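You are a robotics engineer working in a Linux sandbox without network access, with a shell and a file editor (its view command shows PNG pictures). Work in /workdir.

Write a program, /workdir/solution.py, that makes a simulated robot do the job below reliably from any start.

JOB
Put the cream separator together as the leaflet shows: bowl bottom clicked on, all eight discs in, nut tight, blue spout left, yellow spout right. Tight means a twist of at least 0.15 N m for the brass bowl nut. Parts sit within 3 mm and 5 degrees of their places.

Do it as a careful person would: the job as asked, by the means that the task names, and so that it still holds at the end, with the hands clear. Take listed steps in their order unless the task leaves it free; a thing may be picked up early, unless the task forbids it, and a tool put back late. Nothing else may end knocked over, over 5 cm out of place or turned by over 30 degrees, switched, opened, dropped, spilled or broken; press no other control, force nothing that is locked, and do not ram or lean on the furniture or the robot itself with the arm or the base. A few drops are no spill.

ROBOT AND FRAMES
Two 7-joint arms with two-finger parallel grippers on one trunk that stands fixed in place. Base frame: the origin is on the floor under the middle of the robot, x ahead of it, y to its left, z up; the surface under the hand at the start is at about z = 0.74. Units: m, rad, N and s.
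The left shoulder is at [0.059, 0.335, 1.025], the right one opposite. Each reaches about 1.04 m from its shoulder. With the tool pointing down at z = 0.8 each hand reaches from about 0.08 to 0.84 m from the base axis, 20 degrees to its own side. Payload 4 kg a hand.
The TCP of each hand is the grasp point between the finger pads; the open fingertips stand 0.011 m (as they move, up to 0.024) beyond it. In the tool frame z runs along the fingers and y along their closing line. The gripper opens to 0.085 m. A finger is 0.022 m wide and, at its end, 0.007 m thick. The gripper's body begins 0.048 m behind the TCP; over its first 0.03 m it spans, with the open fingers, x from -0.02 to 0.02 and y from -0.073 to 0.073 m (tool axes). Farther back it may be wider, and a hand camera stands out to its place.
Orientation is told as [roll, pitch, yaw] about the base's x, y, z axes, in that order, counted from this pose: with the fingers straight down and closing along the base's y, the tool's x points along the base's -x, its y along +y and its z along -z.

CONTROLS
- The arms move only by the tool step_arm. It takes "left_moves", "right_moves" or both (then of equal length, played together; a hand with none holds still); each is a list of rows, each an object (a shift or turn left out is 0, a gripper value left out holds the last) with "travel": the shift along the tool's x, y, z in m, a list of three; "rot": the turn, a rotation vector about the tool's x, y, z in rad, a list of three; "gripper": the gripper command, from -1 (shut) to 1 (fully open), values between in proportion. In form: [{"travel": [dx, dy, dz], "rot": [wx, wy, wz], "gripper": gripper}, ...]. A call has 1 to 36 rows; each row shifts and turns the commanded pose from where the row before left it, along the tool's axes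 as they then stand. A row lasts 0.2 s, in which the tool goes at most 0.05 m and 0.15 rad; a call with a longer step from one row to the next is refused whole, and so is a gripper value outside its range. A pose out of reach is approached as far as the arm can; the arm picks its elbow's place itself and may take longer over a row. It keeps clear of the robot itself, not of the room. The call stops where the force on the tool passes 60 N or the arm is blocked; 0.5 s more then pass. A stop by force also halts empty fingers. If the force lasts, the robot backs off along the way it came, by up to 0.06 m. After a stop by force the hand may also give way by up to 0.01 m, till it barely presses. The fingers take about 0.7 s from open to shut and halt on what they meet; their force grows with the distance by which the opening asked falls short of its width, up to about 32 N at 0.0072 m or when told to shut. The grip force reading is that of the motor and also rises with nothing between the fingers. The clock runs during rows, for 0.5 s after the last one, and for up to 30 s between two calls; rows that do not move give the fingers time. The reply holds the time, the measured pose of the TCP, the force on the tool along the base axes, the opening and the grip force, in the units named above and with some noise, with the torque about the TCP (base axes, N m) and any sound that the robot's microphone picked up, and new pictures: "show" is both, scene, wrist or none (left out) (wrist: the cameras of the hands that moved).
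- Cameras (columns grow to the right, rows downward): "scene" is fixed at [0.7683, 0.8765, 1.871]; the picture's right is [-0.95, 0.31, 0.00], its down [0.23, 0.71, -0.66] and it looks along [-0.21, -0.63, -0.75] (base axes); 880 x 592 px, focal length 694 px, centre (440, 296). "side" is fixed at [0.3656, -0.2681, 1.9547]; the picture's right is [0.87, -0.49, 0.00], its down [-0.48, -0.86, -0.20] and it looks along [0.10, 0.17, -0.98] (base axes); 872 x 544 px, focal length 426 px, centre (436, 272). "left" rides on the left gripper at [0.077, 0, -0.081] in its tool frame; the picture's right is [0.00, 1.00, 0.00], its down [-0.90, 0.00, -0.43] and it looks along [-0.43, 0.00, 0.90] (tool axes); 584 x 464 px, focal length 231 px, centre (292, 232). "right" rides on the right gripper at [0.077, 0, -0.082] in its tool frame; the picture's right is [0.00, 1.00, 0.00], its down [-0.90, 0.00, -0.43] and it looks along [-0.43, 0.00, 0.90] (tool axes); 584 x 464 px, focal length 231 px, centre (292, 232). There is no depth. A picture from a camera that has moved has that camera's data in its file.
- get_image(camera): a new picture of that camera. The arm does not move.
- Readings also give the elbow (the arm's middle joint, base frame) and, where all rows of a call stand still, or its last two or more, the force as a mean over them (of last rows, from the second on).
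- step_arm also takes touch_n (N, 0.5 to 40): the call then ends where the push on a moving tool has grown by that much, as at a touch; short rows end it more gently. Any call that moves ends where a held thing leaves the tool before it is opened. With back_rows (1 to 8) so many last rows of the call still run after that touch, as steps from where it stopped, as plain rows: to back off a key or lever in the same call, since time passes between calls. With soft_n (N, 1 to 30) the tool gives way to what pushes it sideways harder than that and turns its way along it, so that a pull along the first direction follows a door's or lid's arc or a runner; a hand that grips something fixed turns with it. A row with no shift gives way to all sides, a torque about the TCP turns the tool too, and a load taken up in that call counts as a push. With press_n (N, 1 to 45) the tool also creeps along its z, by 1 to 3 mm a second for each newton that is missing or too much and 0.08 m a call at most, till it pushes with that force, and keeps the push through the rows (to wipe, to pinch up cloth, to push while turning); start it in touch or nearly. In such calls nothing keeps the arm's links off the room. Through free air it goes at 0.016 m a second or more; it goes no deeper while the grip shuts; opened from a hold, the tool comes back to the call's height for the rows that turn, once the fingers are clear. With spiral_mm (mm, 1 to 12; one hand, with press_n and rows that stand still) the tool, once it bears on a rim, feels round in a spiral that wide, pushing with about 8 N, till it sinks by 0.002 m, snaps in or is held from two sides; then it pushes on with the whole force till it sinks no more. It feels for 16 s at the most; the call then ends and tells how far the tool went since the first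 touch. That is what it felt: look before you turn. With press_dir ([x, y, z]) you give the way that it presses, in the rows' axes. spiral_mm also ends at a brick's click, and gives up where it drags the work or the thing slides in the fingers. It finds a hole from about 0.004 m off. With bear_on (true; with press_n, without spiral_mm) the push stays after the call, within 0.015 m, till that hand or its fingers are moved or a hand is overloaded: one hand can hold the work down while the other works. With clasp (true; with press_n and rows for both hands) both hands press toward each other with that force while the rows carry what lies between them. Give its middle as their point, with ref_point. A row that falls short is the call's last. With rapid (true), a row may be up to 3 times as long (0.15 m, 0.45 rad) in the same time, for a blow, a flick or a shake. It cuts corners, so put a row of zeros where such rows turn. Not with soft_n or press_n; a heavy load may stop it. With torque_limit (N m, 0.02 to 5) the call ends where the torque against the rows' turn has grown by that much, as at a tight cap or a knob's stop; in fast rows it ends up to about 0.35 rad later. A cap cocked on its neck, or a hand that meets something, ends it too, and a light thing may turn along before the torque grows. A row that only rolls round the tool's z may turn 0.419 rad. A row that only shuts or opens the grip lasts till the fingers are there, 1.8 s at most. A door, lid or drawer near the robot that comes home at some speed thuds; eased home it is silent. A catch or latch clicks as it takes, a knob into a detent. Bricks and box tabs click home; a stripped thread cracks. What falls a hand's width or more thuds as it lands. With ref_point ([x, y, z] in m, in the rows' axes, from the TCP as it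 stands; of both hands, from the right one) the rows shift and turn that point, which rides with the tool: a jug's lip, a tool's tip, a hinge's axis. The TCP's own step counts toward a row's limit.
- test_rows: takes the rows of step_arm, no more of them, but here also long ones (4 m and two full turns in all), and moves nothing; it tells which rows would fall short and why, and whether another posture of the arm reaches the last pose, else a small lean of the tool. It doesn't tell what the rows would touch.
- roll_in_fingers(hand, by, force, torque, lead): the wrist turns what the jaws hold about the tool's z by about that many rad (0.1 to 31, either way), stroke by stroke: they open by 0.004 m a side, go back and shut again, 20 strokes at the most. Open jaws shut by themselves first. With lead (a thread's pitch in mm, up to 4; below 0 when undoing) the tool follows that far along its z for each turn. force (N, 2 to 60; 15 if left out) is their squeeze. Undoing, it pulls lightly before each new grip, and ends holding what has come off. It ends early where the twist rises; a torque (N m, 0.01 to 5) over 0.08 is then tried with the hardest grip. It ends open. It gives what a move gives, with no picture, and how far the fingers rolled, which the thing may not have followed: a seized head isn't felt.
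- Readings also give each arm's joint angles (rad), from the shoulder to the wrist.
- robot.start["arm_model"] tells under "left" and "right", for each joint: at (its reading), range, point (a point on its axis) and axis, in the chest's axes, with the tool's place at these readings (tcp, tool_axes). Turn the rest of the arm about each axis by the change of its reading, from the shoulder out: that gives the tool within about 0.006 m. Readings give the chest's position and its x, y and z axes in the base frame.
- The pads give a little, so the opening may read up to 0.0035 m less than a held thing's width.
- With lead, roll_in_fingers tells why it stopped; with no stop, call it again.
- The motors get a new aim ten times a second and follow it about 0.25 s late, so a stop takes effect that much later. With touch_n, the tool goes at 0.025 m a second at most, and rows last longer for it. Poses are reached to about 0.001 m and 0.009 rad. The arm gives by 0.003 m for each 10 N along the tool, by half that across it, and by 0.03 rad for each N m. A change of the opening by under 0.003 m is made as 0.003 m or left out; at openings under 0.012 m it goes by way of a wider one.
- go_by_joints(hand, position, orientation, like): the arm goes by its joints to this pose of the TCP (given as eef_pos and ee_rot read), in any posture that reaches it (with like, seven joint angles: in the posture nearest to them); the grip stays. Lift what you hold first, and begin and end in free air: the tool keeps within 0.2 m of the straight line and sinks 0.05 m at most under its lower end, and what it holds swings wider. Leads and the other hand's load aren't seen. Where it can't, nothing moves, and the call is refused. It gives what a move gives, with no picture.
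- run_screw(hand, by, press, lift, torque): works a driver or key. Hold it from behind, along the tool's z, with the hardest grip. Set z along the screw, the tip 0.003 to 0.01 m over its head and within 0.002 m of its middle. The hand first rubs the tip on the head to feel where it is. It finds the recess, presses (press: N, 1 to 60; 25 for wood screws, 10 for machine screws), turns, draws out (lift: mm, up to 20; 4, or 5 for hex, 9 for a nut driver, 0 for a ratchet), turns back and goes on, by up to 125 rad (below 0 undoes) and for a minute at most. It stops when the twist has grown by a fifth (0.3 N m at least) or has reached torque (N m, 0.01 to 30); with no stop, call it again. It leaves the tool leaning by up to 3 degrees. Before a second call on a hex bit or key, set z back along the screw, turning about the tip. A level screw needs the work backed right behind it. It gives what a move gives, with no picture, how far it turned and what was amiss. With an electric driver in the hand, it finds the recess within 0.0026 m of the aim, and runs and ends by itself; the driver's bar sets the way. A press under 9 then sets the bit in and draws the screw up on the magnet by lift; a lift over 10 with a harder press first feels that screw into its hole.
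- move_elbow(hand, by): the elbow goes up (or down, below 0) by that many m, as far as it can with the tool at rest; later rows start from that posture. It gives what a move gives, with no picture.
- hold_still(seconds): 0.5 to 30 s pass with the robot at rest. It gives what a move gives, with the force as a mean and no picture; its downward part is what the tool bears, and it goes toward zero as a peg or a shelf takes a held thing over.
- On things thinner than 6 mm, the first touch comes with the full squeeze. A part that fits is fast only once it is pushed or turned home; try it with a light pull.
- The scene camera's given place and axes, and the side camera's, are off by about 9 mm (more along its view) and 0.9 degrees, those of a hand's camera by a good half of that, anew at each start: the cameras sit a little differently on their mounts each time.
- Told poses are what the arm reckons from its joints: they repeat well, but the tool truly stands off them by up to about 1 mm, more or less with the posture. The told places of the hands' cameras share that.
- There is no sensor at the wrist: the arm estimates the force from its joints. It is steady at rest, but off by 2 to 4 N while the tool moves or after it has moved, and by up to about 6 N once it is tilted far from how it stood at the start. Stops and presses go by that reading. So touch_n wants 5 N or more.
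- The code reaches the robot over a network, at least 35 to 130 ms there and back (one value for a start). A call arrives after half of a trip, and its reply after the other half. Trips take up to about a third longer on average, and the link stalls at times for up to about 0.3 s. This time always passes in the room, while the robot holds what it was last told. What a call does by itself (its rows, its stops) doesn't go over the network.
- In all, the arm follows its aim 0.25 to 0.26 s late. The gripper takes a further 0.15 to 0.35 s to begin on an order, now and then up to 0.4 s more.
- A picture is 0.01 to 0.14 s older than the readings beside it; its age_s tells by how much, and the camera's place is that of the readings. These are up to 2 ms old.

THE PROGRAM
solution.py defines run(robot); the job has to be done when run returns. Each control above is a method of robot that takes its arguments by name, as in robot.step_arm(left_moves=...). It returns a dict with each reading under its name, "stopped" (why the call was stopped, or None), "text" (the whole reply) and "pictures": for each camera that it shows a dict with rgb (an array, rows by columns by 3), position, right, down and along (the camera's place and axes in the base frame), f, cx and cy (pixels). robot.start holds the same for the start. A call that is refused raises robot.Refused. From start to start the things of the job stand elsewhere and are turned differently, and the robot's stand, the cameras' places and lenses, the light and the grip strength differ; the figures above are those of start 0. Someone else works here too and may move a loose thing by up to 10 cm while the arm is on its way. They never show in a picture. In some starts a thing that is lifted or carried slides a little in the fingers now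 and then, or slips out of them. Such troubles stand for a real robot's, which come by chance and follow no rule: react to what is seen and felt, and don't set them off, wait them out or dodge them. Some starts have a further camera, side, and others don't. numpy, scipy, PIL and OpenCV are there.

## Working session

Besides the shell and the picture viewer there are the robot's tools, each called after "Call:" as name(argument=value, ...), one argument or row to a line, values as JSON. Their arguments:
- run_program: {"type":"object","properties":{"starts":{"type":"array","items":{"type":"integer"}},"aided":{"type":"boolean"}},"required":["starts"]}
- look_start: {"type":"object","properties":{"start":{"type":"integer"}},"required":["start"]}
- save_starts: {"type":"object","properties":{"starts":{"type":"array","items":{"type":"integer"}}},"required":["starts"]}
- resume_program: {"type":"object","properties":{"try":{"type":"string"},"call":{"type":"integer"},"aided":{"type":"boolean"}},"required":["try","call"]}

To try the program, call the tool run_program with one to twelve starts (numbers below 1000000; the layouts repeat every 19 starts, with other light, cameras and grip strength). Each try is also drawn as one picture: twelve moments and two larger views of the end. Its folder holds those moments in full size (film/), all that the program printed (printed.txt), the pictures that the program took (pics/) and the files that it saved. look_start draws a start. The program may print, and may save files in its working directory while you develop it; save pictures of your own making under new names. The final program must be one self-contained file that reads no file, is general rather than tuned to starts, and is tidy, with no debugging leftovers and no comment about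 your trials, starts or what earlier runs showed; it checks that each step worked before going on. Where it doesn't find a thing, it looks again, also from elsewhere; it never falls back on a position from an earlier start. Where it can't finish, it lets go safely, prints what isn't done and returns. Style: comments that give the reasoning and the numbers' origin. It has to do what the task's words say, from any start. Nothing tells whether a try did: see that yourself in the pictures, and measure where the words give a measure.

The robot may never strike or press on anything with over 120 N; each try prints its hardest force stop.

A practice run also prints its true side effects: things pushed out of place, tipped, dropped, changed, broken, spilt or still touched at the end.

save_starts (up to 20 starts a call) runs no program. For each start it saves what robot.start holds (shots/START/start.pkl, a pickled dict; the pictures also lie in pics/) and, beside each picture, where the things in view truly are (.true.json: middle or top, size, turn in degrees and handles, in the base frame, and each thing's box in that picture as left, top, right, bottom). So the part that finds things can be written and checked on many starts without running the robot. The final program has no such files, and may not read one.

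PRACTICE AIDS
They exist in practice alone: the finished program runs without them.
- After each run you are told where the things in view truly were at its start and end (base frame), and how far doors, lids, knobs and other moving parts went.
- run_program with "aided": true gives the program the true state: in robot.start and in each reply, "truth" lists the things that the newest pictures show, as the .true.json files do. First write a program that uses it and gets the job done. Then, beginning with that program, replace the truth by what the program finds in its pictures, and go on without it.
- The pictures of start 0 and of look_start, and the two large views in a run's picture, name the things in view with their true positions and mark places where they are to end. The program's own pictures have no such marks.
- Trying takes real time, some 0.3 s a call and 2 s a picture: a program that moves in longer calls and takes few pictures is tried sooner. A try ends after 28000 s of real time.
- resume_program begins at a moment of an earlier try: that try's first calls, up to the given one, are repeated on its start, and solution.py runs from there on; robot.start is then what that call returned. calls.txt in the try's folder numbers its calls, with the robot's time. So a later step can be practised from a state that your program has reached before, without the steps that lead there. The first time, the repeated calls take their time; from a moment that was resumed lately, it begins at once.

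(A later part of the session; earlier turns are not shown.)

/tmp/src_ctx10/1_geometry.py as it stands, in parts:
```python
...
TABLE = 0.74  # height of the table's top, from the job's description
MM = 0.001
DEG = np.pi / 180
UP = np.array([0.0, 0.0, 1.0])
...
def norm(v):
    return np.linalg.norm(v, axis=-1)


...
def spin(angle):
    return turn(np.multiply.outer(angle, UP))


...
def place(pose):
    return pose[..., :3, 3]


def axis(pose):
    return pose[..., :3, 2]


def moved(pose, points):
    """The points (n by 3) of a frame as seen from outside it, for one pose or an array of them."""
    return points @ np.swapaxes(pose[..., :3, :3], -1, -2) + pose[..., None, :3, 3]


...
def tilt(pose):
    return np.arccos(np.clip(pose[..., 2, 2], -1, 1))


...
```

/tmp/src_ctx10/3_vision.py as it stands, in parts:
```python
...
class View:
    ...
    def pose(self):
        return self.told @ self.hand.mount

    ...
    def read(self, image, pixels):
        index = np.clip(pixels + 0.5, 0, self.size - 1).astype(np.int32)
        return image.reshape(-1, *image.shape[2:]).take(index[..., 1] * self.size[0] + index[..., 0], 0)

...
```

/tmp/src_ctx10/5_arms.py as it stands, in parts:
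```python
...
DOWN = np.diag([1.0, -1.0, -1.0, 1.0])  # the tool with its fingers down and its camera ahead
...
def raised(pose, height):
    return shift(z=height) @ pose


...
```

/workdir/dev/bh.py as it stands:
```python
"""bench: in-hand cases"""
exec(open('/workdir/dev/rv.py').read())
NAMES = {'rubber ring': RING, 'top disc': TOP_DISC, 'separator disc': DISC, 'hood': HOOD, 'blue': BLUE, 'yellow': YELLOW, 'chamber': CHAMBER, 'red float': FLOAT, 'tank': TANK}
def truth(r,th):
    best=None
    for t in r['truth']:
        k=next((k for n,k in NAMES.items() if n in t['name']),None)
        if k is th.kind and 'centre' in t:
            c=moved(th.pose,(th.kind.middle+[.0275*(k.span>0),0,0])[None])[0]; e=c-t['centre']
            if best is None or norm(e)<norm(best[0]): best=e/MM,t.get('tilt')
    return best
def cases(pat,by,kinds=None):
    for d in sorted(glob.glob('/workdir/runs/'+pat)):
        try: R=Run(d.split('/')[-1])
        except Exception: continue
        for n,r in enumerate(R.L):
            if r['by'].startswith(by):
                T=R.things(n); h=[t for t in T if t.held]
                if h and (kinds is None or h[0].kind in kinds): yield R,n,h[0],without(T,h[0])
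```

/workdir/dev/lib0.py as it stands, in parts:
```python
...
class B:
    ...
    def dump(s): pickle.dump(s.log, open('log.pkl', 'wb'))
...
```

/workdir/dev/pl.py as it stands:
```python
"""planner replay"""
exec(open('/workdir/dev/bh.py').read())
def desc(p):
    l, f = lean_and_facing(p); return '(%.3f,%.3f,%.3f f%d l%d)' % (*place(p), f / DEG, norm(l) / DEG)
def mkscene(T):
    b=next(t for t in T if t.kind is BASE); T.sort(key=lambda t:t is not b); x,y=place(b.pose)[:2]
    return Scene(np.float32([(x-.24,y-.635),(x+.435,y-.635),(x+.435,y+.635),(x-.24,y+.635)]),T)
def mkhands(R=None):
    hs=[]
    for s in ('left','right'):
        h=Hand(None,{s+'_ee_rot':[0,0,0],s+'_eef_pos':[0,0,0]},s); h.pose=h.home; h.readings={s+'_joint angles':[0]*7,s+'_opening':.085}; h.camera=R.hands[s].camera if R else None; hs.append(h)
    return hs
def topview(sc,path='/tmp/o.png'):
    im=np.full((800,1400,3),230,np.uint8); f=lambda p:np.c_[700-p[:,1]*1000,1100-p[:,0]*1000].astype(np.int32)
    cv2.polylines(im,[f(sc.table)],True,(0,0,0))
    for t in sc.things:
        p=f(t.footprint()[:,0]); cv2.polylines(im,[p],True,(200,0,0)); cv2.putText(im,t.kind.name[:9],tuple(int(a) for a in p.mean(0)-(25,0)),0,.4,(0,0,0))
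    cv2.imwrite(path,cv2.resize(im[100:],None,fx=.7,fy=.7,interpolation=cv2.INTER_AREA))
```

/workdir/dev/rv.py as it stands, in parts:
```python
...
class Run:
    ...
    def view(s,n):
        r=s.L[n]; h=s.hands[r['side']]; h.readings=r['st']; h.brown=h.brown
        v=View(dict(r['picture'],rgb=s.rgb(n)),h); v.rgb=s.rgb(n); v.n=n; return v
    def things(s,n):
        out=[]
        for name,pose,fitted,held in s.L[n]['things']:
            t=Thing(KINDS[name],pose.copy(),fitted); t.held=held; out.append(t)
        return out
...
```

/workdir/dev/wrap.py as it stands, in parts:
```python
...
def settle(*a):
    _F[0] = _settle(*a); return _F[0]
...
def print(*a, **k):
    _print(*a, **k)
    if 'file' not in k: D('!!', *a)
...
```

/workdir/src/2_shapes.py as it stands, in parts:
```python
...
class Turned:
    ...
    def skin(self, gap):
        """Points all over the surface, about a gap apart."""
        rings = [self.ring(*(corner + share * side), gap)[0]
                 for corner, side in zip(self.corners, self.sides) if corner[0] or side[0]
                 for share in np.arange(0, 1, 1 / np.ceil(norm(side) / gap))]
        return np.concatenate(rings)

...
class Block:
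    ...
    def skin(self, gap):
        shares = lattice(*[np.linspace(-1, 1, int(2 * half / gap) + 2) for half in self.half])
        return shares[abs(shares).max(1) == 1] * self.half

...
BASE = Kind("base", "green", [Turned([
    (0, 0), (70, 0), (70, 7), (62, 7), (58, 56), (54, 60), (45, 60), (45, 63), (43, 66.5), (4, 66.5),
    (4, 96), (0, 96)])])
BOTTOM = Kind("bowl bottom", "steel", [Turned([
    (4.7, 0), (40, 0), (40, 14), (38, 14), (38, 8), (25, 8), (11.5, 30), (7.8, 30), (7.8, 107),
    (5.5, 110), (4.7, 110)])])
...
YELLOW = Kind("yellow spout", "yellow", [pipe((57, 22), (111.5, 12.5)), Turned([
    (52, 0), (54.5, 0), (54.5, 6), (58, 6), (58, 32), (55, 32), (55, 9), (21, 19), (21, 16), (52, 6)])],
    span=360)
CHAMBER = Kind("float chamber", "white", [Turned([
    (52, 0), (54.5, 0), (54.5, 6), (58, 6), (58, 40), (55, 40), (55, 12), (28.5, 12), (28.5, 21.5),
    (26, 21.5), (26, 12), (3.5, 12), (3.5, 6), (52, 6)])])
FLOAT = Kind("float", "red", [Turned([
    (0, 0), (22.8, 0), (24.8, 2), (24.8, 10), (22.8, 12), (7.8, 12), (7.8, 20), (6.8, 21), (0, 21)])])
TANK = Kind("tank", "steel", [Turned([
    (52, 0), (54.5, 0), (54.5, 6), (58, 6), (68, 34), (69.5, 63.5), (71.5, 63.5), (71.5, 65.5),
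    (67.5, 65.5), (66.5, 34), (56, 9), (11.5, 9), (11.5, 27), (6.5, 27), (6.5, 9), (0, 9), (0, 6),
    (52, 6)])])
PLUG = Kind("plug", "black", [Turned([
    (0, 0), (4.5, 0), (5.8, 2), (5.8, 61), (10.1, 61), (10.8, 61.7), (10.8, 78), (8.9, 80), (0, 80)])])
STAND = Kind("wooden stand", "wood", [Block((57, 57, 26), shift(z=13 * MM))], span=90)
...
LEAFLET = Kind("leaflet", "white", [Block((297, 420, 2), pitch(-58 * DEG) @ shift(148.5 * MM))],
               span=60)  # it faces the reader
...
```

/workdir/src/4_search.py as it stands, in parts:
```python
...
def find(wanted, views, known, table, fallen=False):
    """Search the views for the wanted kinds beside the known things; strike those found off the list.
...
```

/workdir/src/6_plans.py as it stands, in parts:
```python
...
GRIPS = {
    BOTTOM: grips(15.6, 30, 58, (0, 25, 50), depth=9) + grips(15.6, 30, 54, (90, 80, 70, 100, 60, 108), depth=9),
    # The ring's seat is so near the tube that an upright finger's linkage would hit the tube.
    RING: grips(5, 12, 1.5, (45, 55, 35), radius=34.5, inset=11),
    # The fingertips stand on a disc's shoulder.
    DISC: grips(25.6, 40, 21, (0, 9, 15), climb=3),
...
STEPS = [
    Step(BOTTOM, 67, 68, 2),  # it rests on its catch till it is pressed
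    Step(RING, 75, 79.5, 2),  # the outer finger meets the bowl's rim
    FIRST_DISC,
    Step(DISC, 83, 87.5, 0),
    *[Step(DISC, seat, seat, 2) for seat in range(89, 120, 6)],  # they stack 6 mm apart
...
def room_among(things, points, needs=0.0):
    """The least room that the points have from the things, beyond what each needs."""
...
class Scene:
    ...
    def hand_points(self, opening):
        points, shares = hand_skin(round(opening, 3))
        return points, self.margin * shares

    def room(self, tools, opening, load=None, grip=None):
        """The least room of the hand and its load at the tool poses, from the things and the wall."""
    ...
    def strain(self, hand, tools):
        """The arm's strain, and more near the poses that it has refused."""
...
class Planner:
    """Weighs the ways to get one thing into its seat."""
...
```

View /tmp/o.png

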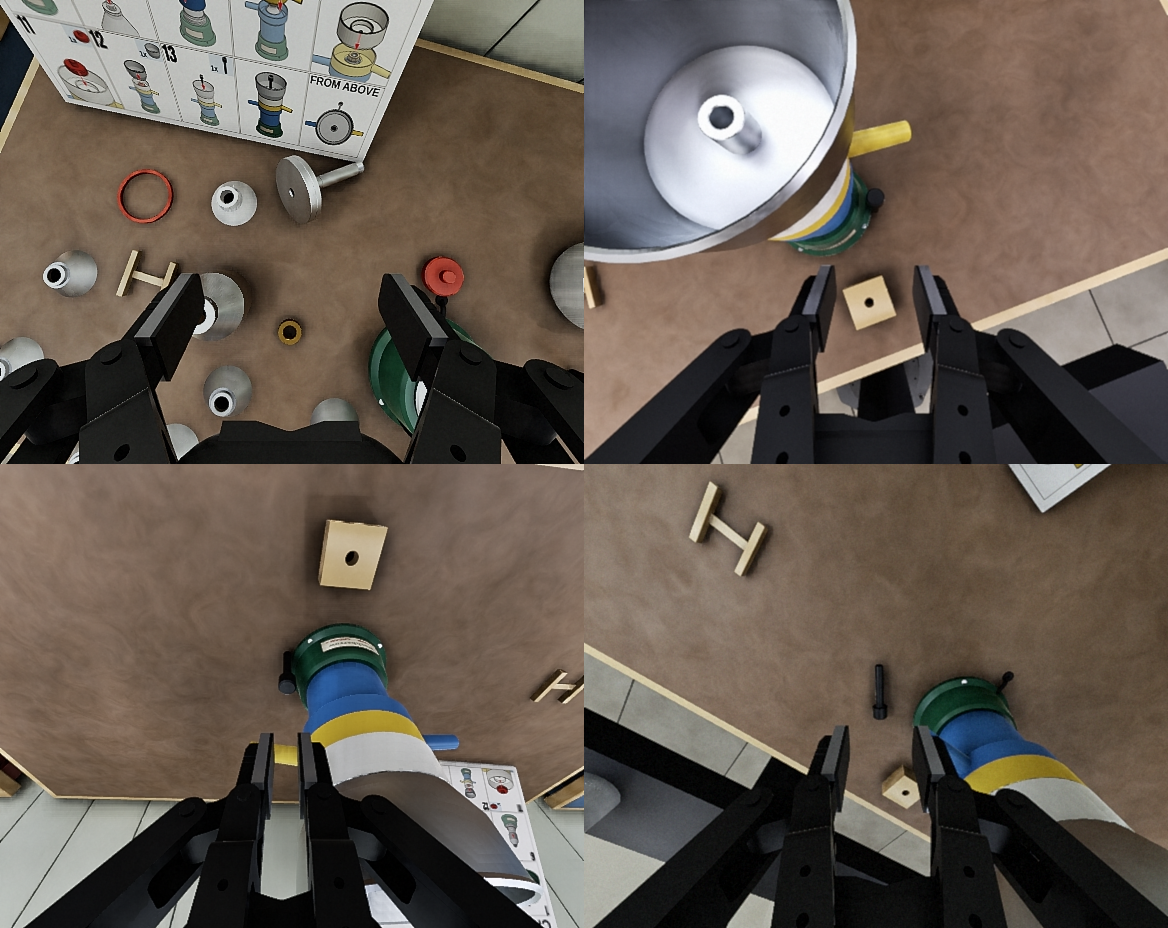

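```bash
cd /workdir/dev; cat > t64.py <<'E'
exec(open('/workdir/dev/pl.py').read())
R=Run('030*114'); T=R.things(16); sc=mkscene(T); hs=mkhands(R); th=next(t for t in T if t.kind is BOTTOM)
print(th.middle/MM, axis(th.pose)); L=next(t for t in T if t.kind is LEAFLET); print(L.skin.min(0)/MM,L.skin.max(0)/MM)
P=Planner(sc,th,STEPS[0])
for h in hs:
  for g in GRIPS[BOTTOM]:
    tools=th.pose@spin(np.arange(0,360,15)*DEG)@g.pose; st=h.strain(tools)+h.strain(raised(tools,.035))
    out=[]
    for t,s in zip(tools,st):
        pts,needs=sc.hand_points(g.gap); own=moved(t,pts)
        if np.isfinite(s) and (own[:,2]-needs).min()>TABLE:
            way=own+np.arange(8,81,8)[:,None,None]*MM*UP
            out.append('%s s%.1f own %.0f/%.0f room %.0f'%(desc(t)[19:],s/2,room_among([th],own,needs)/MM,room_among([th],way,needs)/MM,sc.room(raised(t,np.array([0,.015,.035])),g.gap,th)/MM))
    if out: print(h.side,round(tilt(g.pose@DOWN)/DEG),out[:4])
topview(sc)
E
python t64.py | cut -c1-220; python - <<'E'
exec(open('/workdir/dev/pl.py').read())
for s in (105,106,107,108,109,110,111,112,113,115,118):
    R=Run('030*%d'%s); T=R.things(15); b=next(t for t in T if t.kind is BASE)
    print(s,[(t.kind.name[:6],*((t.middle-b.middle)[:2]/MM).round().astype(int).tolist()) for t in T if t.kind in (PLUG,FLOAT,TANK,CHAMBER,YELLOW,STAND) and norm((t.middle-b.middle)[:2])<.2])
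E
```

```text
[757.4  18.8 764.4] [-0.4 -0.9 -0.3]
[837.2  21.7 739.5] [1031.6  453.8  992.4]
left 50 ['f73 l65) s1.2 own 7/0 room -6']
left 90 ['f-115 l24) s0.5 own 7/5 room -5', 'f-117 l35) s0.2 own 7/1 room -5', 'f-120 l48) s0.2 own 7/0 room -5']
left 90 ['f64 l24) s0.6 own 7/5 room 20', 'f62 l35) s0.3 own 7/1 room 20', 'f59 l48) s0.3 own 7/0 room 18']
left 80 ['f-113 l32) s0.7 own 7/4 room -6', 'f-115 l41) s0.1 own 7/0 room -6']
left 80 ['f66 l32) s0.9 own 7/4 room 20', 'f64 l41) s0.3 own 7/0 room 20', 'f63 l53) s0.3 own 7/0 room 14']
left 70 ['f-112 l41) s1.1 own 7/4 room -6']
left 70 ['f67 l41) s1.3 own 7/4 room 20', 'f67 l48) s0.4 own 7/0 room 20']
left 100 ['f-116 l17) s0.4 own 7/4 room 14', 'f-120 l30) s0.3 own 7/0 room 11', 'f-124 l44) s0.3 own 7/0 room 10']
left 100 ['f63 l17) s0.5 own 7/4 room 20', 'f59 l30) s0.2 own 7/0 room 20', 'f55 l44) s0.2 own 7/0 room 19']
left 60 ['f70 l56) s0.5 own 7/0 room 1']
left 108 ['f-117 l14) s0.5 own 6/4 room 20', 'f-122 l28) s0.3 own 6/0 room 20', 'f-127 l42) s0.4 own 6/0 room 11', 'f-133 l56) s0.5 own 6/0 room -6']
left 108 ['f62 l14) s0.4 own 6/4 room 20', 'f57 l28) s0.2 own 6/0 room 20', 'f52 l42) s0.1 own 6/0 room 11', 'f46 l56) s0.1 own 6/0 room -6']
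right 50 ['f60 l65) s0.9 own 7/0 room 6', 'f64 l60) s0.1 own 7/3 room 4', 'f67 l59) s0.1 own 7/7 room -6', 'f70 l60) s0.1 own 7/3 room -6']
right 90 ['f-112 l19) s1.3 own 7/7 room 1', 'f-115 l24) s0.8 own 7/5 room -5', 'f-117 l35) s0.9 own 7/1 room -5']
right 90 ['f67 l19) s0.6 own 7/7 room 20', 'f64 l24) s0.0 own 7/5 room 20', 'f62 l35) s0.0 own 7/1 room 20', 'f59 l48) s0.0 own 7/0 room 18']
right 80 ['f-112 l29) s0.7 own 7/7 room -6', 'f-113 l32) s0.7 own 7/4 room -6', 'f-115 l41) s0.8 own 7/0 room -6']
right 80 ['f67 l29) s0.1 own 7/7 room 20', 'f66 l32) s0.0 own 7/4 room 20', 'f64 l41) s0.0 own 7/0 room 20', 'f63 l53) s0.0 own 7/0 room 14']
right 70 ['f-112 l39) s0.6 own 7/7 room -6', 'f-112 l41) s0.7 own 7/4 room -6', 'f-112 l41) s1.1 own 7/4 room -6']
right 70 ['f67 l41) s0.6 own 7/4 room 20', 'f67 l39) s0.0 own 7/7 room 20', 'f67 l41) s0.0 own 7/4 room 20', 'f67 l48) s0.0 own 7/0 room 20']
right 100 ['f-116 l17) s1.2 own 7/4 room 14']
right 100 ['f63 l17) s0.3 own 7/4 room 20', 'f59 l30) s0.0 own 7/0 room 20', 'f55 l44) s0.0 own 7/0 room 19']
right 60 ['f65 l51) s0.2 own 7/4 room 20', 'f67 l49) s0.0 own 7/7 room 16', 'f68 l51) s0.0 own 7/4 room 7', 'f70 l56) s0.0 own 7/0 room 1']
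right 108 ['f57 l28) s0.4 own 6/0 room 20', 'f52 l42) s0.1 own 6/0 room 11', 'f46 l56) s0.2 own 6/0 room -6']
105 [('wooden', -150, -20), ('plug', -15, -104)]
106 [('wooden', -150, -20), ('float', 171, -78), ('plug', 113, 67)]
107 [('wooden', -149, -20), ('float ', 27, -178), ('float', 148, -8), ('plug', -28, -73)]
108 [('wooden', -150, -20), ('plug', -141, -88)]
109 [('wooden', -150, -20)]
110 [('wooden', -150, -20), ('float', -15, -178), ('plug', -20, -77)]
111 [('wooden', -149, -20), ('float', -32, -178), ('plug', -6, 111)]
112 [('float', 53, -145), ('wooden', -149, -20), ('plug', 154, 3)]
113 [('wooden', -150, -20), ('plug', 67, -87)]
115 [('wooden', -150, -20), ('float ', 143, -115), ('plug', -88, -65), ('float', -10, -190)]
118 [('wooden', -150, -20), ('float', 54, -152), ('plug', 72, 35)]
```

View /tmp/o.png

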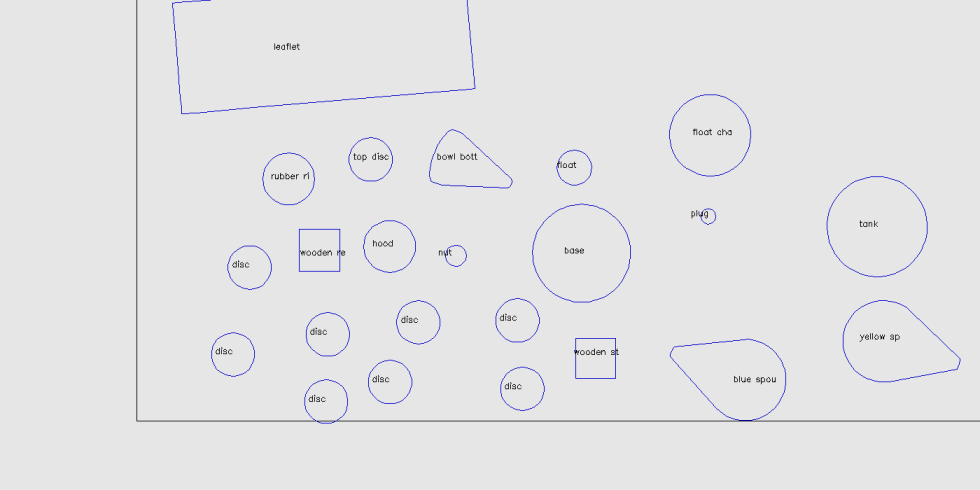

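```bash
cd /workdir/dev; cat > t64.py <<'E'
exec(open('/workdir/dev/pl.py').read())
def refind(run,kind):
    R=Run(run); T=R.things(-1); sc=mkscene(T); hs=mkhands(R)
    for h in R.hands.values(): h.brown=None
    vs=[R.view(n) for n in (-2,-1)]; th=find([kind],vs,T,sc.table,fallen=True)[0]; settle(th,vs,T); T.append(th)
    return R,sc,hs,th
def why(sc,hs,th,G):
  for h in hs:
   for g in G:
    tools=th.pose@spin(np.arange(0,360,15)*DEG)@g.pose; st=h.strain(tools)+h.strain(raised(tools,.035))
    out=[]
    for t,s in zip(tools,st):
        pts,needs=sc.hand_points(g.gap); own=moved(t,pts)
        if np.isfinite(s) and (own[:,2]-needs).min()>TABLE:
            way=own+np.arange(8,81,8)[:,None,None]*MM*UP
            out.append('%s s%.1f own %.0f/%.0f room %.0f'%(desc(t)[19:],s/2,room_among([th],own,needs)/MM,room_among([th],way,needs)/MM,sc.room(raised(t,np.array([0,.015,.035])),g.gap,th)/MM))
    if out: print(h.side,round(tilt(g.pose@DOWN)/DEG),out[:4])
if __name__=='__main__':
    R,sc,hs,th=refind('030*114',BOTTOM); print(th.middle/MM, axis(th.pose)); sc.margin=MM; why(sc,hs,th,GRIPS[BOTTOM]); topview(sc,'/tmp/a.png')
    pickle.dump([(t.kind.name,t.pose,t.fitted) for t in sc.things],open('/tmp/s114.pkl','wb'))
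    R,sc,hs,th=refind('030*111',PLUG); print(th.middle/MM, axis(th.pose),place(sc.base.pose)/MM); sc.margin=MM; why(sc,hs,th,GRIPS[PLUG]); topview(sc,'/tmp/b.png')
    pickle.dump([(t.kind.name,t.pose,t.fitted) for t in sc.things],open('/tmp/s111.pkl','wb'))
    cv2.imwrite('/tmp/o.png',np.vstack([cv2.imread('/tmp/a.png')[:300],cv2.imread('/tmp/b.png')[150:]]))
E
python t64.py | cut -c1-200
```

```text
[832.4  59.8 764.4] [ 0.6 -0.7 -0.3]
left 108 ['f-61 l42) s1.0 own 6/0 room 20', 'f-67 l56) s0.3 own 6/0 room 20']
left 108 ['f118 l42) s1.9 own 6/0 room 20', 'f112 l56) s1.2 own 6/0 room 20']
right 90 ['f-54 l48) s0.2 own 7/0 room 20']
right 90 ['f125 l48) s0.5 own 7/0 room 20']
right 80 ['f-50 l53) s0.8 own 7/0 room 20']
right 80 ['f129 l53) s1.2 own 7/0 room 20']
right 100 ['f-58 l44) s0.2 own 7/0 room 20']
right 100 ['f121 l44) s0.3 own 7/0 room 20']
right 108 ['f-56 l28) s1.0 own 6/0 room 20', 'f-61 l42) s0.2 own 6/0 room 20', 'f-67 l56) s0.2 own 6/0 room 20']
right 108 ['f123 l28) s1.2 own 6/0 room 20', 'f118 l42) s0.3 own 6/0 room 20', 'f112 l56) s0.2 own 6/0 room 20']
[549.8  48.4 749. ] [-0.8 -0.6  0.1] [588.4 -79.8 740. ]
left 60 ['f-139 l25) s0.3 own 7/7 room 0']
left 60 ['f40 l25) s0.2 own 7/7 room 0']
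left 85 ['f-139 l0) s0.4 own 7/7 room -0']
left 85 ['f40 l0) s0.1 own 7/7 room -0']
right 60 ['f40 l25) s0.0 own 7/7 room 0']
right 85 ['f40 l0) s0.0 own 7/7 room -0']
```

View /tmp/o.png

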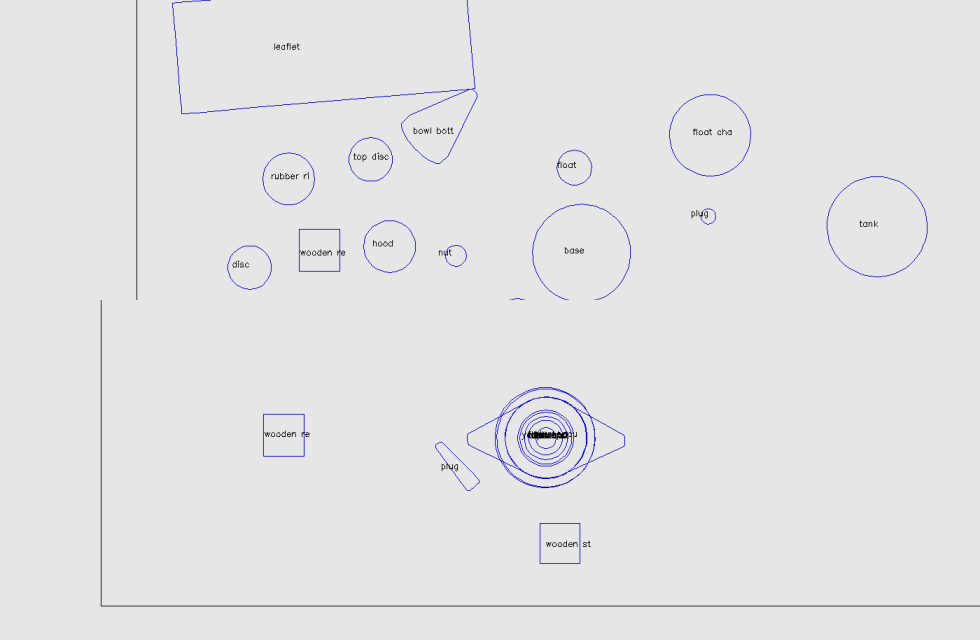

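```bash
cd /workdir; for s in 107 108 110 113; do echo == $s; grep -n -B4 -A2 "passed its limit" runs/030_start$s/dev.txt | grep -v "!!.*passed" | cut -c1-175 | head -16; done; head -5 runs/030_start110/calls.txt; grep -n -i "60 N\|force" runs/030_start110/calls.txt | head -3 | cut -c1-300
```

```text
== 107
14-[142|350]   CANNOT left (0.536,-0.071,0.991 f-79 l0) (0.536,-0.071,0.991 f-79 l0) left hand would fall short: row 13, 14, 15, 16 (row 13: joint 1 at its end (1 is at the sh
15-[142|351]   CANNOT left (0.530,-0.038,0.985 f-79 l15) (0.530,-0.038,0.985 f-79 l15) left hand would fall short: row 16 (row 16: joint 1, 7 at its end (1 is at the shoulder)
16-[146|360]   check2 0.68 v21 off [0.6 0.  0.3] axis [0.6 0. ] tilt 0.4  seat no truth
17-[164|397]   UNFOLD left [-0.4  0.   0.2  1.7 -0.   1.5  0.6]
18:[174|424]      ['heard: snap', 'stopped in row 5 (right hand): the force on the tool passed its limit at 60 N (the readings are from after the stop); the commanded pose is 
19-[175|428]   click
20-[179|438] RUBBER RING left c0.7 (0.658,0.324,0.766 f0 l45) (0.555,-0.048,0.846 f-45 l45)  seat
== 108
11-[131|351]   SPIRAL [-2.4 -0.8 69.8] stopped in row 2 (left hand): it sank and bears again, or is held from
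12-[131|354]   fingers 0.57 v19 no truth op 15.5 chg [ 0.1  0.4 -0.1] 0.3
13-[137|369]   check1 0.65 v20 off [-2.8 -1.   3.1] axis [-2.8 -1. ] tilt 0.8  seat no truth
14-[142|383]   check2 0.52 v21 off [-0.7 -0.   1.2] axis [-0.7 -0. ] tilt 0.2  seat no truth
15:[156|417]      ['heard: snap', 'stopped in row 5 (left hand): the force on the tool passed its limit at 60 N (the readings are from after the stop); the commanded pose is n
16-[157|420]   click
17-[157|423] RUBBER RING left c0.7 (0.595,0.376,0.772 f0 l36) (0.557,0.001,0.846 f-45 l45)  seat
== 110
234-[1240|5392] PLUG left c3.2 (0.509,-0.117,0.819 f45 l59) (0.416,-0.206,0.819 f-75 l59)  STOP tilt 0>0>0
235-[1255|5423]   inspect v161 0.50 no truth 
236-[1257|5427] !! plug: no clear way for the left hand
237-[1269|5457] PLUG right c3.5 (0.519,-0.124,0.812 f89 l85) (0.360,-0.177,0.812 f89 l85)  STOP tilt 0>0>0
238:[1275|5470]      ['stopped in row 2 (right hand): the force on the tool passed its limit at 60 N (the readings are from after the stop); the commanded pose is now the me']
240-[1277|5483] PLUG right c3.6 (0.512,-0.119,0.819 f59 l59) (0.416,-0.234,0.819 f75 l59)  STOP tilt 0>0>0
241-[1289|5505]   inspect v163 0.54 no truth 
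== 113
8-[117|318]   lower  [ 0.1  0.3 66.7] [-2.1  1.3  3. ]
9-[117|320]   fingers 0.64 v18 no truth op 16.0 chg [-0.1  0.   0.1] 0.4
10-[123|334]   check1 0.74 v19 off [0.6 0.3 0.2] axis [0.6 0.3] tilt 0.2  seat no truth
11-[127|344]   check2 0.72 v20 off [0.5 0.3 0.3] axis [0.5 0.3] tilt 0.1  seat no truth
12:[137|373]      ['heard: snap', 'stopped in row 4 (left hand): the force on the tool passed its limit at 60 N (the readings are from after the stop); the commanded pose is n
13-[139|377]   click
14-[139|378] RUBBER RING left c0.7 (0.656,0.467,0.766 f0 l45) (0.620,-0.011,0.846 f-15 l45)  seat
1 5.4 s go_by_joints
2 11.5 s go_by_joints
3 13.1 s step_arm
4 13.2 s get_image
5 15.4 s step_arm
```

```bash
cd /workdir; awk '$2>1225 && $2<1280' runs/030_start110/calls.txt | tr '\n' ';'; ls runs/030_start110/film; cd dev; python - <<'E'
exec(open('/workdir/dev/pl.py').read())
R=Run('030*110')
for n in range(158,170):
    r=R.L[n]; v=R.view(n); print(n,r['side'],r['by'],desc(v.tool),np.round(r['st'][r['side']+'_joint angles'],1),np.round(r['st'][r['side']+'_elbow'],2))
E
tail -5 ../runs/030_start110/printed.txt | cut -c1-200
```

```text
737 1228.5 s step_arm;738 1229.5 s step_arm;739 1230.8 s step_arm;740 1232.0 s step_arm;741 1240.2 s step_arm;742 1240.3 s test_rows;743 1240.7 s test_rows;744 1245.6 s step_arm;745 1245.7 s get_image;746 1245.9 s test_rows;747 1248.7 s step_arm;748 1248.8 s get_image;749 1249.5 s test_rows;750 1255.1 s step_arm;751 1255.2 s get_image;752 1257.4 s step_arm;753 1269.1 s step_arm;754 1269.2 s test_rows;755 1269.3 s test_rows;756 1274.5 s step_arm;757 1275.6 s step_arm;758 1277.0 s step_arm;00_0s.png
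01_39s.png
02_102s.png
03_145s.png
04_210s.png
05_288s.png
06_454s.png
07_627s.png
08_883s.png
09_1047s.png
10_1222s.png
11_1368s.png
158 left look_at<look_round (0.498,-0.044,1.114 f20 l14) [ 0.9  0.6  0.1  0.9  0.2  1.6 -1.1] [0.2 0.2 1.4]
159 left look_at<look_round (0.464,-0.161,0.914 f45 l29) [ 1.2  1.   0.2  0.7  0.3  1.5 -1.9] [ 0.2 -0.   1.2]
160 left look_at<look_round (0.429,-0.098,0.973 f-5 l29) [ 1.1  0.5  0.   1.6  0.6  0.8 -1.4] [0.1 0.2 1.4]
161 left look_at<look_round (0.447,-0.113,0.980 f-175 l15) [ 0.6  0.7 -0.7  1.2  0.7  1.3  1.7] [0.3 0.2 1.3]
162 right look_at<look_round (0.472,-0.190,0.813 f60 l59) [-1.1  1.4 -1.1  2.3 -0.3 -0.2  2. ] [ 0.2 -0.7  1.1]
163 right look_at<look_round (0.586,-0.133,0.982 f-20 l14) [ 0.3  0.8  0.   0.8 -0.2  1.7 -0.6] [ 0.4 -0.2  1.3]
164 right look_at<look_round (0.498,-0.184,0.915 f75 l29) [-0.4  0.5 -0.6  1.9 -0.3  0.6  1.5] [ 0.2 -0.4  1.4]
165 right look_at<look_round (0.473,-0.173,0.916 f54 l30) [-0.4  0.4 -0.6  2.1 -0.5  0.4  1.3] [ 0.2 -0.4  1.4]
166 left look_at<look_round (0.468,-0.136,0.861 f-149 l45) [ 0.9  1.1 -0.6  1.1  1.3  1.6  0.9] [0.3 0.  1.2]
167 left look_at<look_round (0.433,-0.090,0.974 f-10 l30) [ 0.6  0.5 -0.6  1.7  1.   1.  -1.5] [0.2 0.2 1.4]
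168 right look_at<look_round (0.483,-0.174,0.846 f-120 l60) [-0.5  0.8 -0.3  2.3 -1.9  0.8  0.1] [ 0.3 -0.5  1.3]
169 right look_at<look_round (0.573,-0.156,0.983 f-39 l15) [ 0.1  0.7 -0.2  1.  -0.1  1.5 -0.9] [ 0.3 -0.3  1.3]
plug: no clear way for the left hand
plug: no clear way for the left hand
plug: no clear way for the left hand
Gave up: the plug couldn't be put in. Not done: plug
The left hand stays where it is: no clear way for the left hand
```

```bash
cd /workdir; awk '/BLUE SPOUT/{f=1} f' runs/030_start109/dev.txt | grep -v "inspect\|held" | cut -c1-215 | tail -52
```

```text
[1098|4349]   check2 0.82 v139 off [ 1.4  0.7 -1. ] axis [1.4 0.7] tilt 0.3 turn 0 seat err [-1.1 -1.1  0. ] tilt 0.0/0
[1098|4352] YELLOW SPOUT right c0.3 (0.540,-0.544,0.781 f66 l0) (0.595,-0.166,0.927 f-49 l0)  seat
[1111|4378]   fingers 0.77 v142 err [ 1.4 -0.8 -1. ] tilt 0.9/1 op 3.6 chg [-0.3  0.9  0.7] 0.7
[1121|4407]   fingers 0.75 v143 err [-0.   0.4 -0.8] tilt 0.3/0 op 3.6 chg [-0.   0.   0.1] 0.3
[1121|4407]   host 0.73 moved [-0.2  0.4] at [ 637.7 -129.2]
[1130|4429]   lower  [  0.1  -0.1 146.1] [-1.   0.3  0.3]
[1130|4430]   fingers 0.76 v144 err [-0.3  0.2 -1.2] tilt 0.2/0 op 3.6 chg [0. 0. 0.] 0.1
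[1135|4443]   host 0.63 moved [-0.9 -0.3] at [ 636.8 -129.6]
[1135|4443]   check1 0.83 v145 off [-0.9 -1.6 -0.8] axis [-0.1 -1.2] tilt 0.4 turn 0 seat err [0.6 1.3 0. ] tilt 0.0/0
[1139|4451]   host 0.71 moved [ 0.1 -0.6] at [ 636.9 -130.2]
[1139|4452]   check2 0.88 v146 off [-1.  -1.1 -0.8] axis [-0.2 -0.8] tilt 0.3 turn 0 seat err [0.7 0.7 0. ] tilt 0.0/0
[1139|4454] FLOAT CHAMBER right c0.4 (0.807,-0.365,0.788 f-30 l14) (0.633,-0.187,0.960 f0 l15)  seat
[1154|4489]   fingers 0.78 v149 err [-0.  -0.2 -1.1] tilt 0.4/1 op 3.1 chg [0.  0.8 1.7] 0.5
[1162|4513]   fingers 0.80 v150 err [-0.2 -0.4 -1. ] tilt 0.5/1 op 3.1 chg [0.  0.1 0.1] 0.7
[1162|4513]   host 0.81 moved [ 0.1 -0.1] at [ 637.  -130.3]
[1169|4530]   lower  [  0.1   0.1 172.3] [-0.2  0.7 -0.4]
[1169|4531]   fingers 0.80 v151 err [-0.1 -0.1 -0.2] tilt 0.2/0 op 3.1 chg [ 0.   0.  -0.1] 0.3
[1174|4543]   check1 0.87 v152 off [-0.1 -0.8  0. ] axis [-0.1 -0.9] tilt 0.1  seat err [-0.1  0.6  0. ] tilt 0.0/0
[1177|4551]   check2 0.87 v153 off [ 0.1 -0.7 -0.4] axis [ 0.1 -0.8] tilt 0.4  seat err [-0.1  0.6  0. ] tilt 0.0/0
[1177|4552] FLOAT right c0.6 (0.866,-0.165,0.779 f14 l29) (0.630,-0.130,0.964 f0 l29)  seat
[1193|4583]   fingers 0.50 v156 err [-0.1 -0.4  0. ] tilt 1.0/0 op 15.6 chg [1.  0.3 0.3] 1.3
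[1200|4606]   fingers 0.55 v157 err [ 0.4 -0.2  0.4] tilt 0.7/1 op 15.6 chg [0.1 0.1 0. ] 0.5
[1200|4606]   host 0.78 moved [-0. -0.] at [ 637.  -130.3]
[1206|4624]   lower  [  0.2   0.4 184.8] [-1.6  2.2  1.8]
[1206|4626]   fingers 0.57 v158 err [ 0.2 -0.3  0.6] tilt 0.4/1 op 15.6 chg [ 0.4  0.  -0.1] 0.3
[1210|4645]   check1 0.82 v159 off [ 0.1 -1.4  1.1] axis [ 0.1 -1.5] tilt 1.1  seat err [-0.   1.6 -0. ] tilt 0.0/0
[1214|4654]   check2 0.82 v160 off [ 0.4 -1.1  0.5] axis [ 0.4 -1.2] tilt 0.3  seat err [-0.   1.6 -0. ] tilt 0.0/0
[1214|4655] TANK right c0.0 (0.711,-0.493,0.809 f29 l4) (0.588,-0.081,1.015 f45 l4)  seat
[1230|4688]   fingers 0.73 v163 err [1.4 0.9 1.2] tilt 0.6/1 op 1.2 chg [ 2.6 -0.6 -2.5] 0.7
[1243|4728]   fingers 0.80 v164 err [-0.   0.3  0.5] tilt 1.1/1 op 1.2 chg [-0.8  0.2  6.8] 0.8
[1243|4728]   host 0.85 moved [-0.4 -0. ] at [ 636.6 -130.3]
[1250|4750]   lower  [  0.5   0.3 206.3] [-0.6  0.8  0.7]
[1250|4752]   fingers 0.78 v165 err [-0.2 -0.2  0.2] tilt 0.3/0 op 1.2 chg [-0.1  0.2  0.2] 0.2
[1255|4769]   check1 0.76 v166 off [ 0.1 -0.4 -0.6] axis [ 0.1 -0.5] tilt 0.2  seat err [ 0.6  0.6 -0.2] tilt 0.0/0
[1259|4776]   check2 0.79 v167 off [ 0.1 -0.4 -0.4] axis [ 0.1 -0.5] tilt 0.1  seat err [ 0.6  0.6 -0.2] tilt 0.0/0
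[1259|4778] PLUG right c0.3 (0.681,-0.361,0.827 f0 l15) (0.632,-0.130,1.042 f0 l15)  seat
[1279|4821]   fingers 0.59 v171 no truth op 22.1 chg [ 0.1 -0.2  0.1] 0.7
[1288|4843]   fingers 0.45 v172 no truth op 22.1 chg [0.  0.1 0.1] 0.3
[1288|4843]   host 0.74 moved [ 0.  -0.1] at [ 636.6 -130.5]
[1297|4867]   lower  [  0.3   0.1 215.1] [-1.3  0.5  1.2]
[1297|4869]   fingers 0.43 v173 no truth op 22.1 chg [ 0.1 -0.3  0. ] 0.6
[1301|4891]   check1 0.46 v174 off [ 0.1 -0.4 -0.2] axis [ 0.1 -0.4] tilt 0.5  seat no truth
[1305|4899]   check2 0.55 v175 off [ 0.2 -0.4 -0.2] axis [ 0.2 -0.4] tilt 0.6  seat no truth
[1316|4921]   SIGHT blue turned 3.1 [ 1.4 -0.1] v176 | amber [-0.6 -0.5] blue [1.9 0. ] y-87 float [ 0.4 -1.5] tank [-0.6 -0.5] yell [ 0.4 -0. ] y-90
[1317|4925]   SIGHT blue turned 3.1 [ 1.1 -0.6] v177 | amber [-0.6 -0.5] blue [1.9 0. ] y-87 float [ 0.4 -1.5] tank [-0.6 -0.5] yell [ 0.4 -0. ] y-90
[1327|4969]   turned op 16.8 [2.4 0.4 2.8] [-0.1  4.  -1.1]
[1332|5022]   SIGHT yell turned -1.7 [ 0.7 -0.8] v178 | amber [ 0.4 -0.5] blue [ 1.9 -0. ] y-89 float [ 1.4 -1.5] tank [ 0.4 -0.5] yell [ 1.4 -0. ] y-92
[1341|5130]   turned op 16.8 [-0.8  0.6  2.4] [-5.1 -1.2 -2.8]
[1349|5221]   SIGHT blue turned -1.0 [ 0.5 -0.3] v179 | amber [6.4 1.5] blue [ 0.4 -1. ] y-90 float [4.4 0.5] tank [-4.6 -4.5] yell [ 0.4 -0. ] y-90
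[1350|5224]   SIGHT yell turned 0.0 [ 1.1 -1. ] v180 | amber [6.4 1.5] blue [ 0.4 -1. ] y-90 float [4.4 0.5] tank [-4.6 -4.5] yell [ 0.4 -0. ] y-90
[1350|5224] !! The separator is put together.
[1359|5240] END peak MB 227 cpu 120
```

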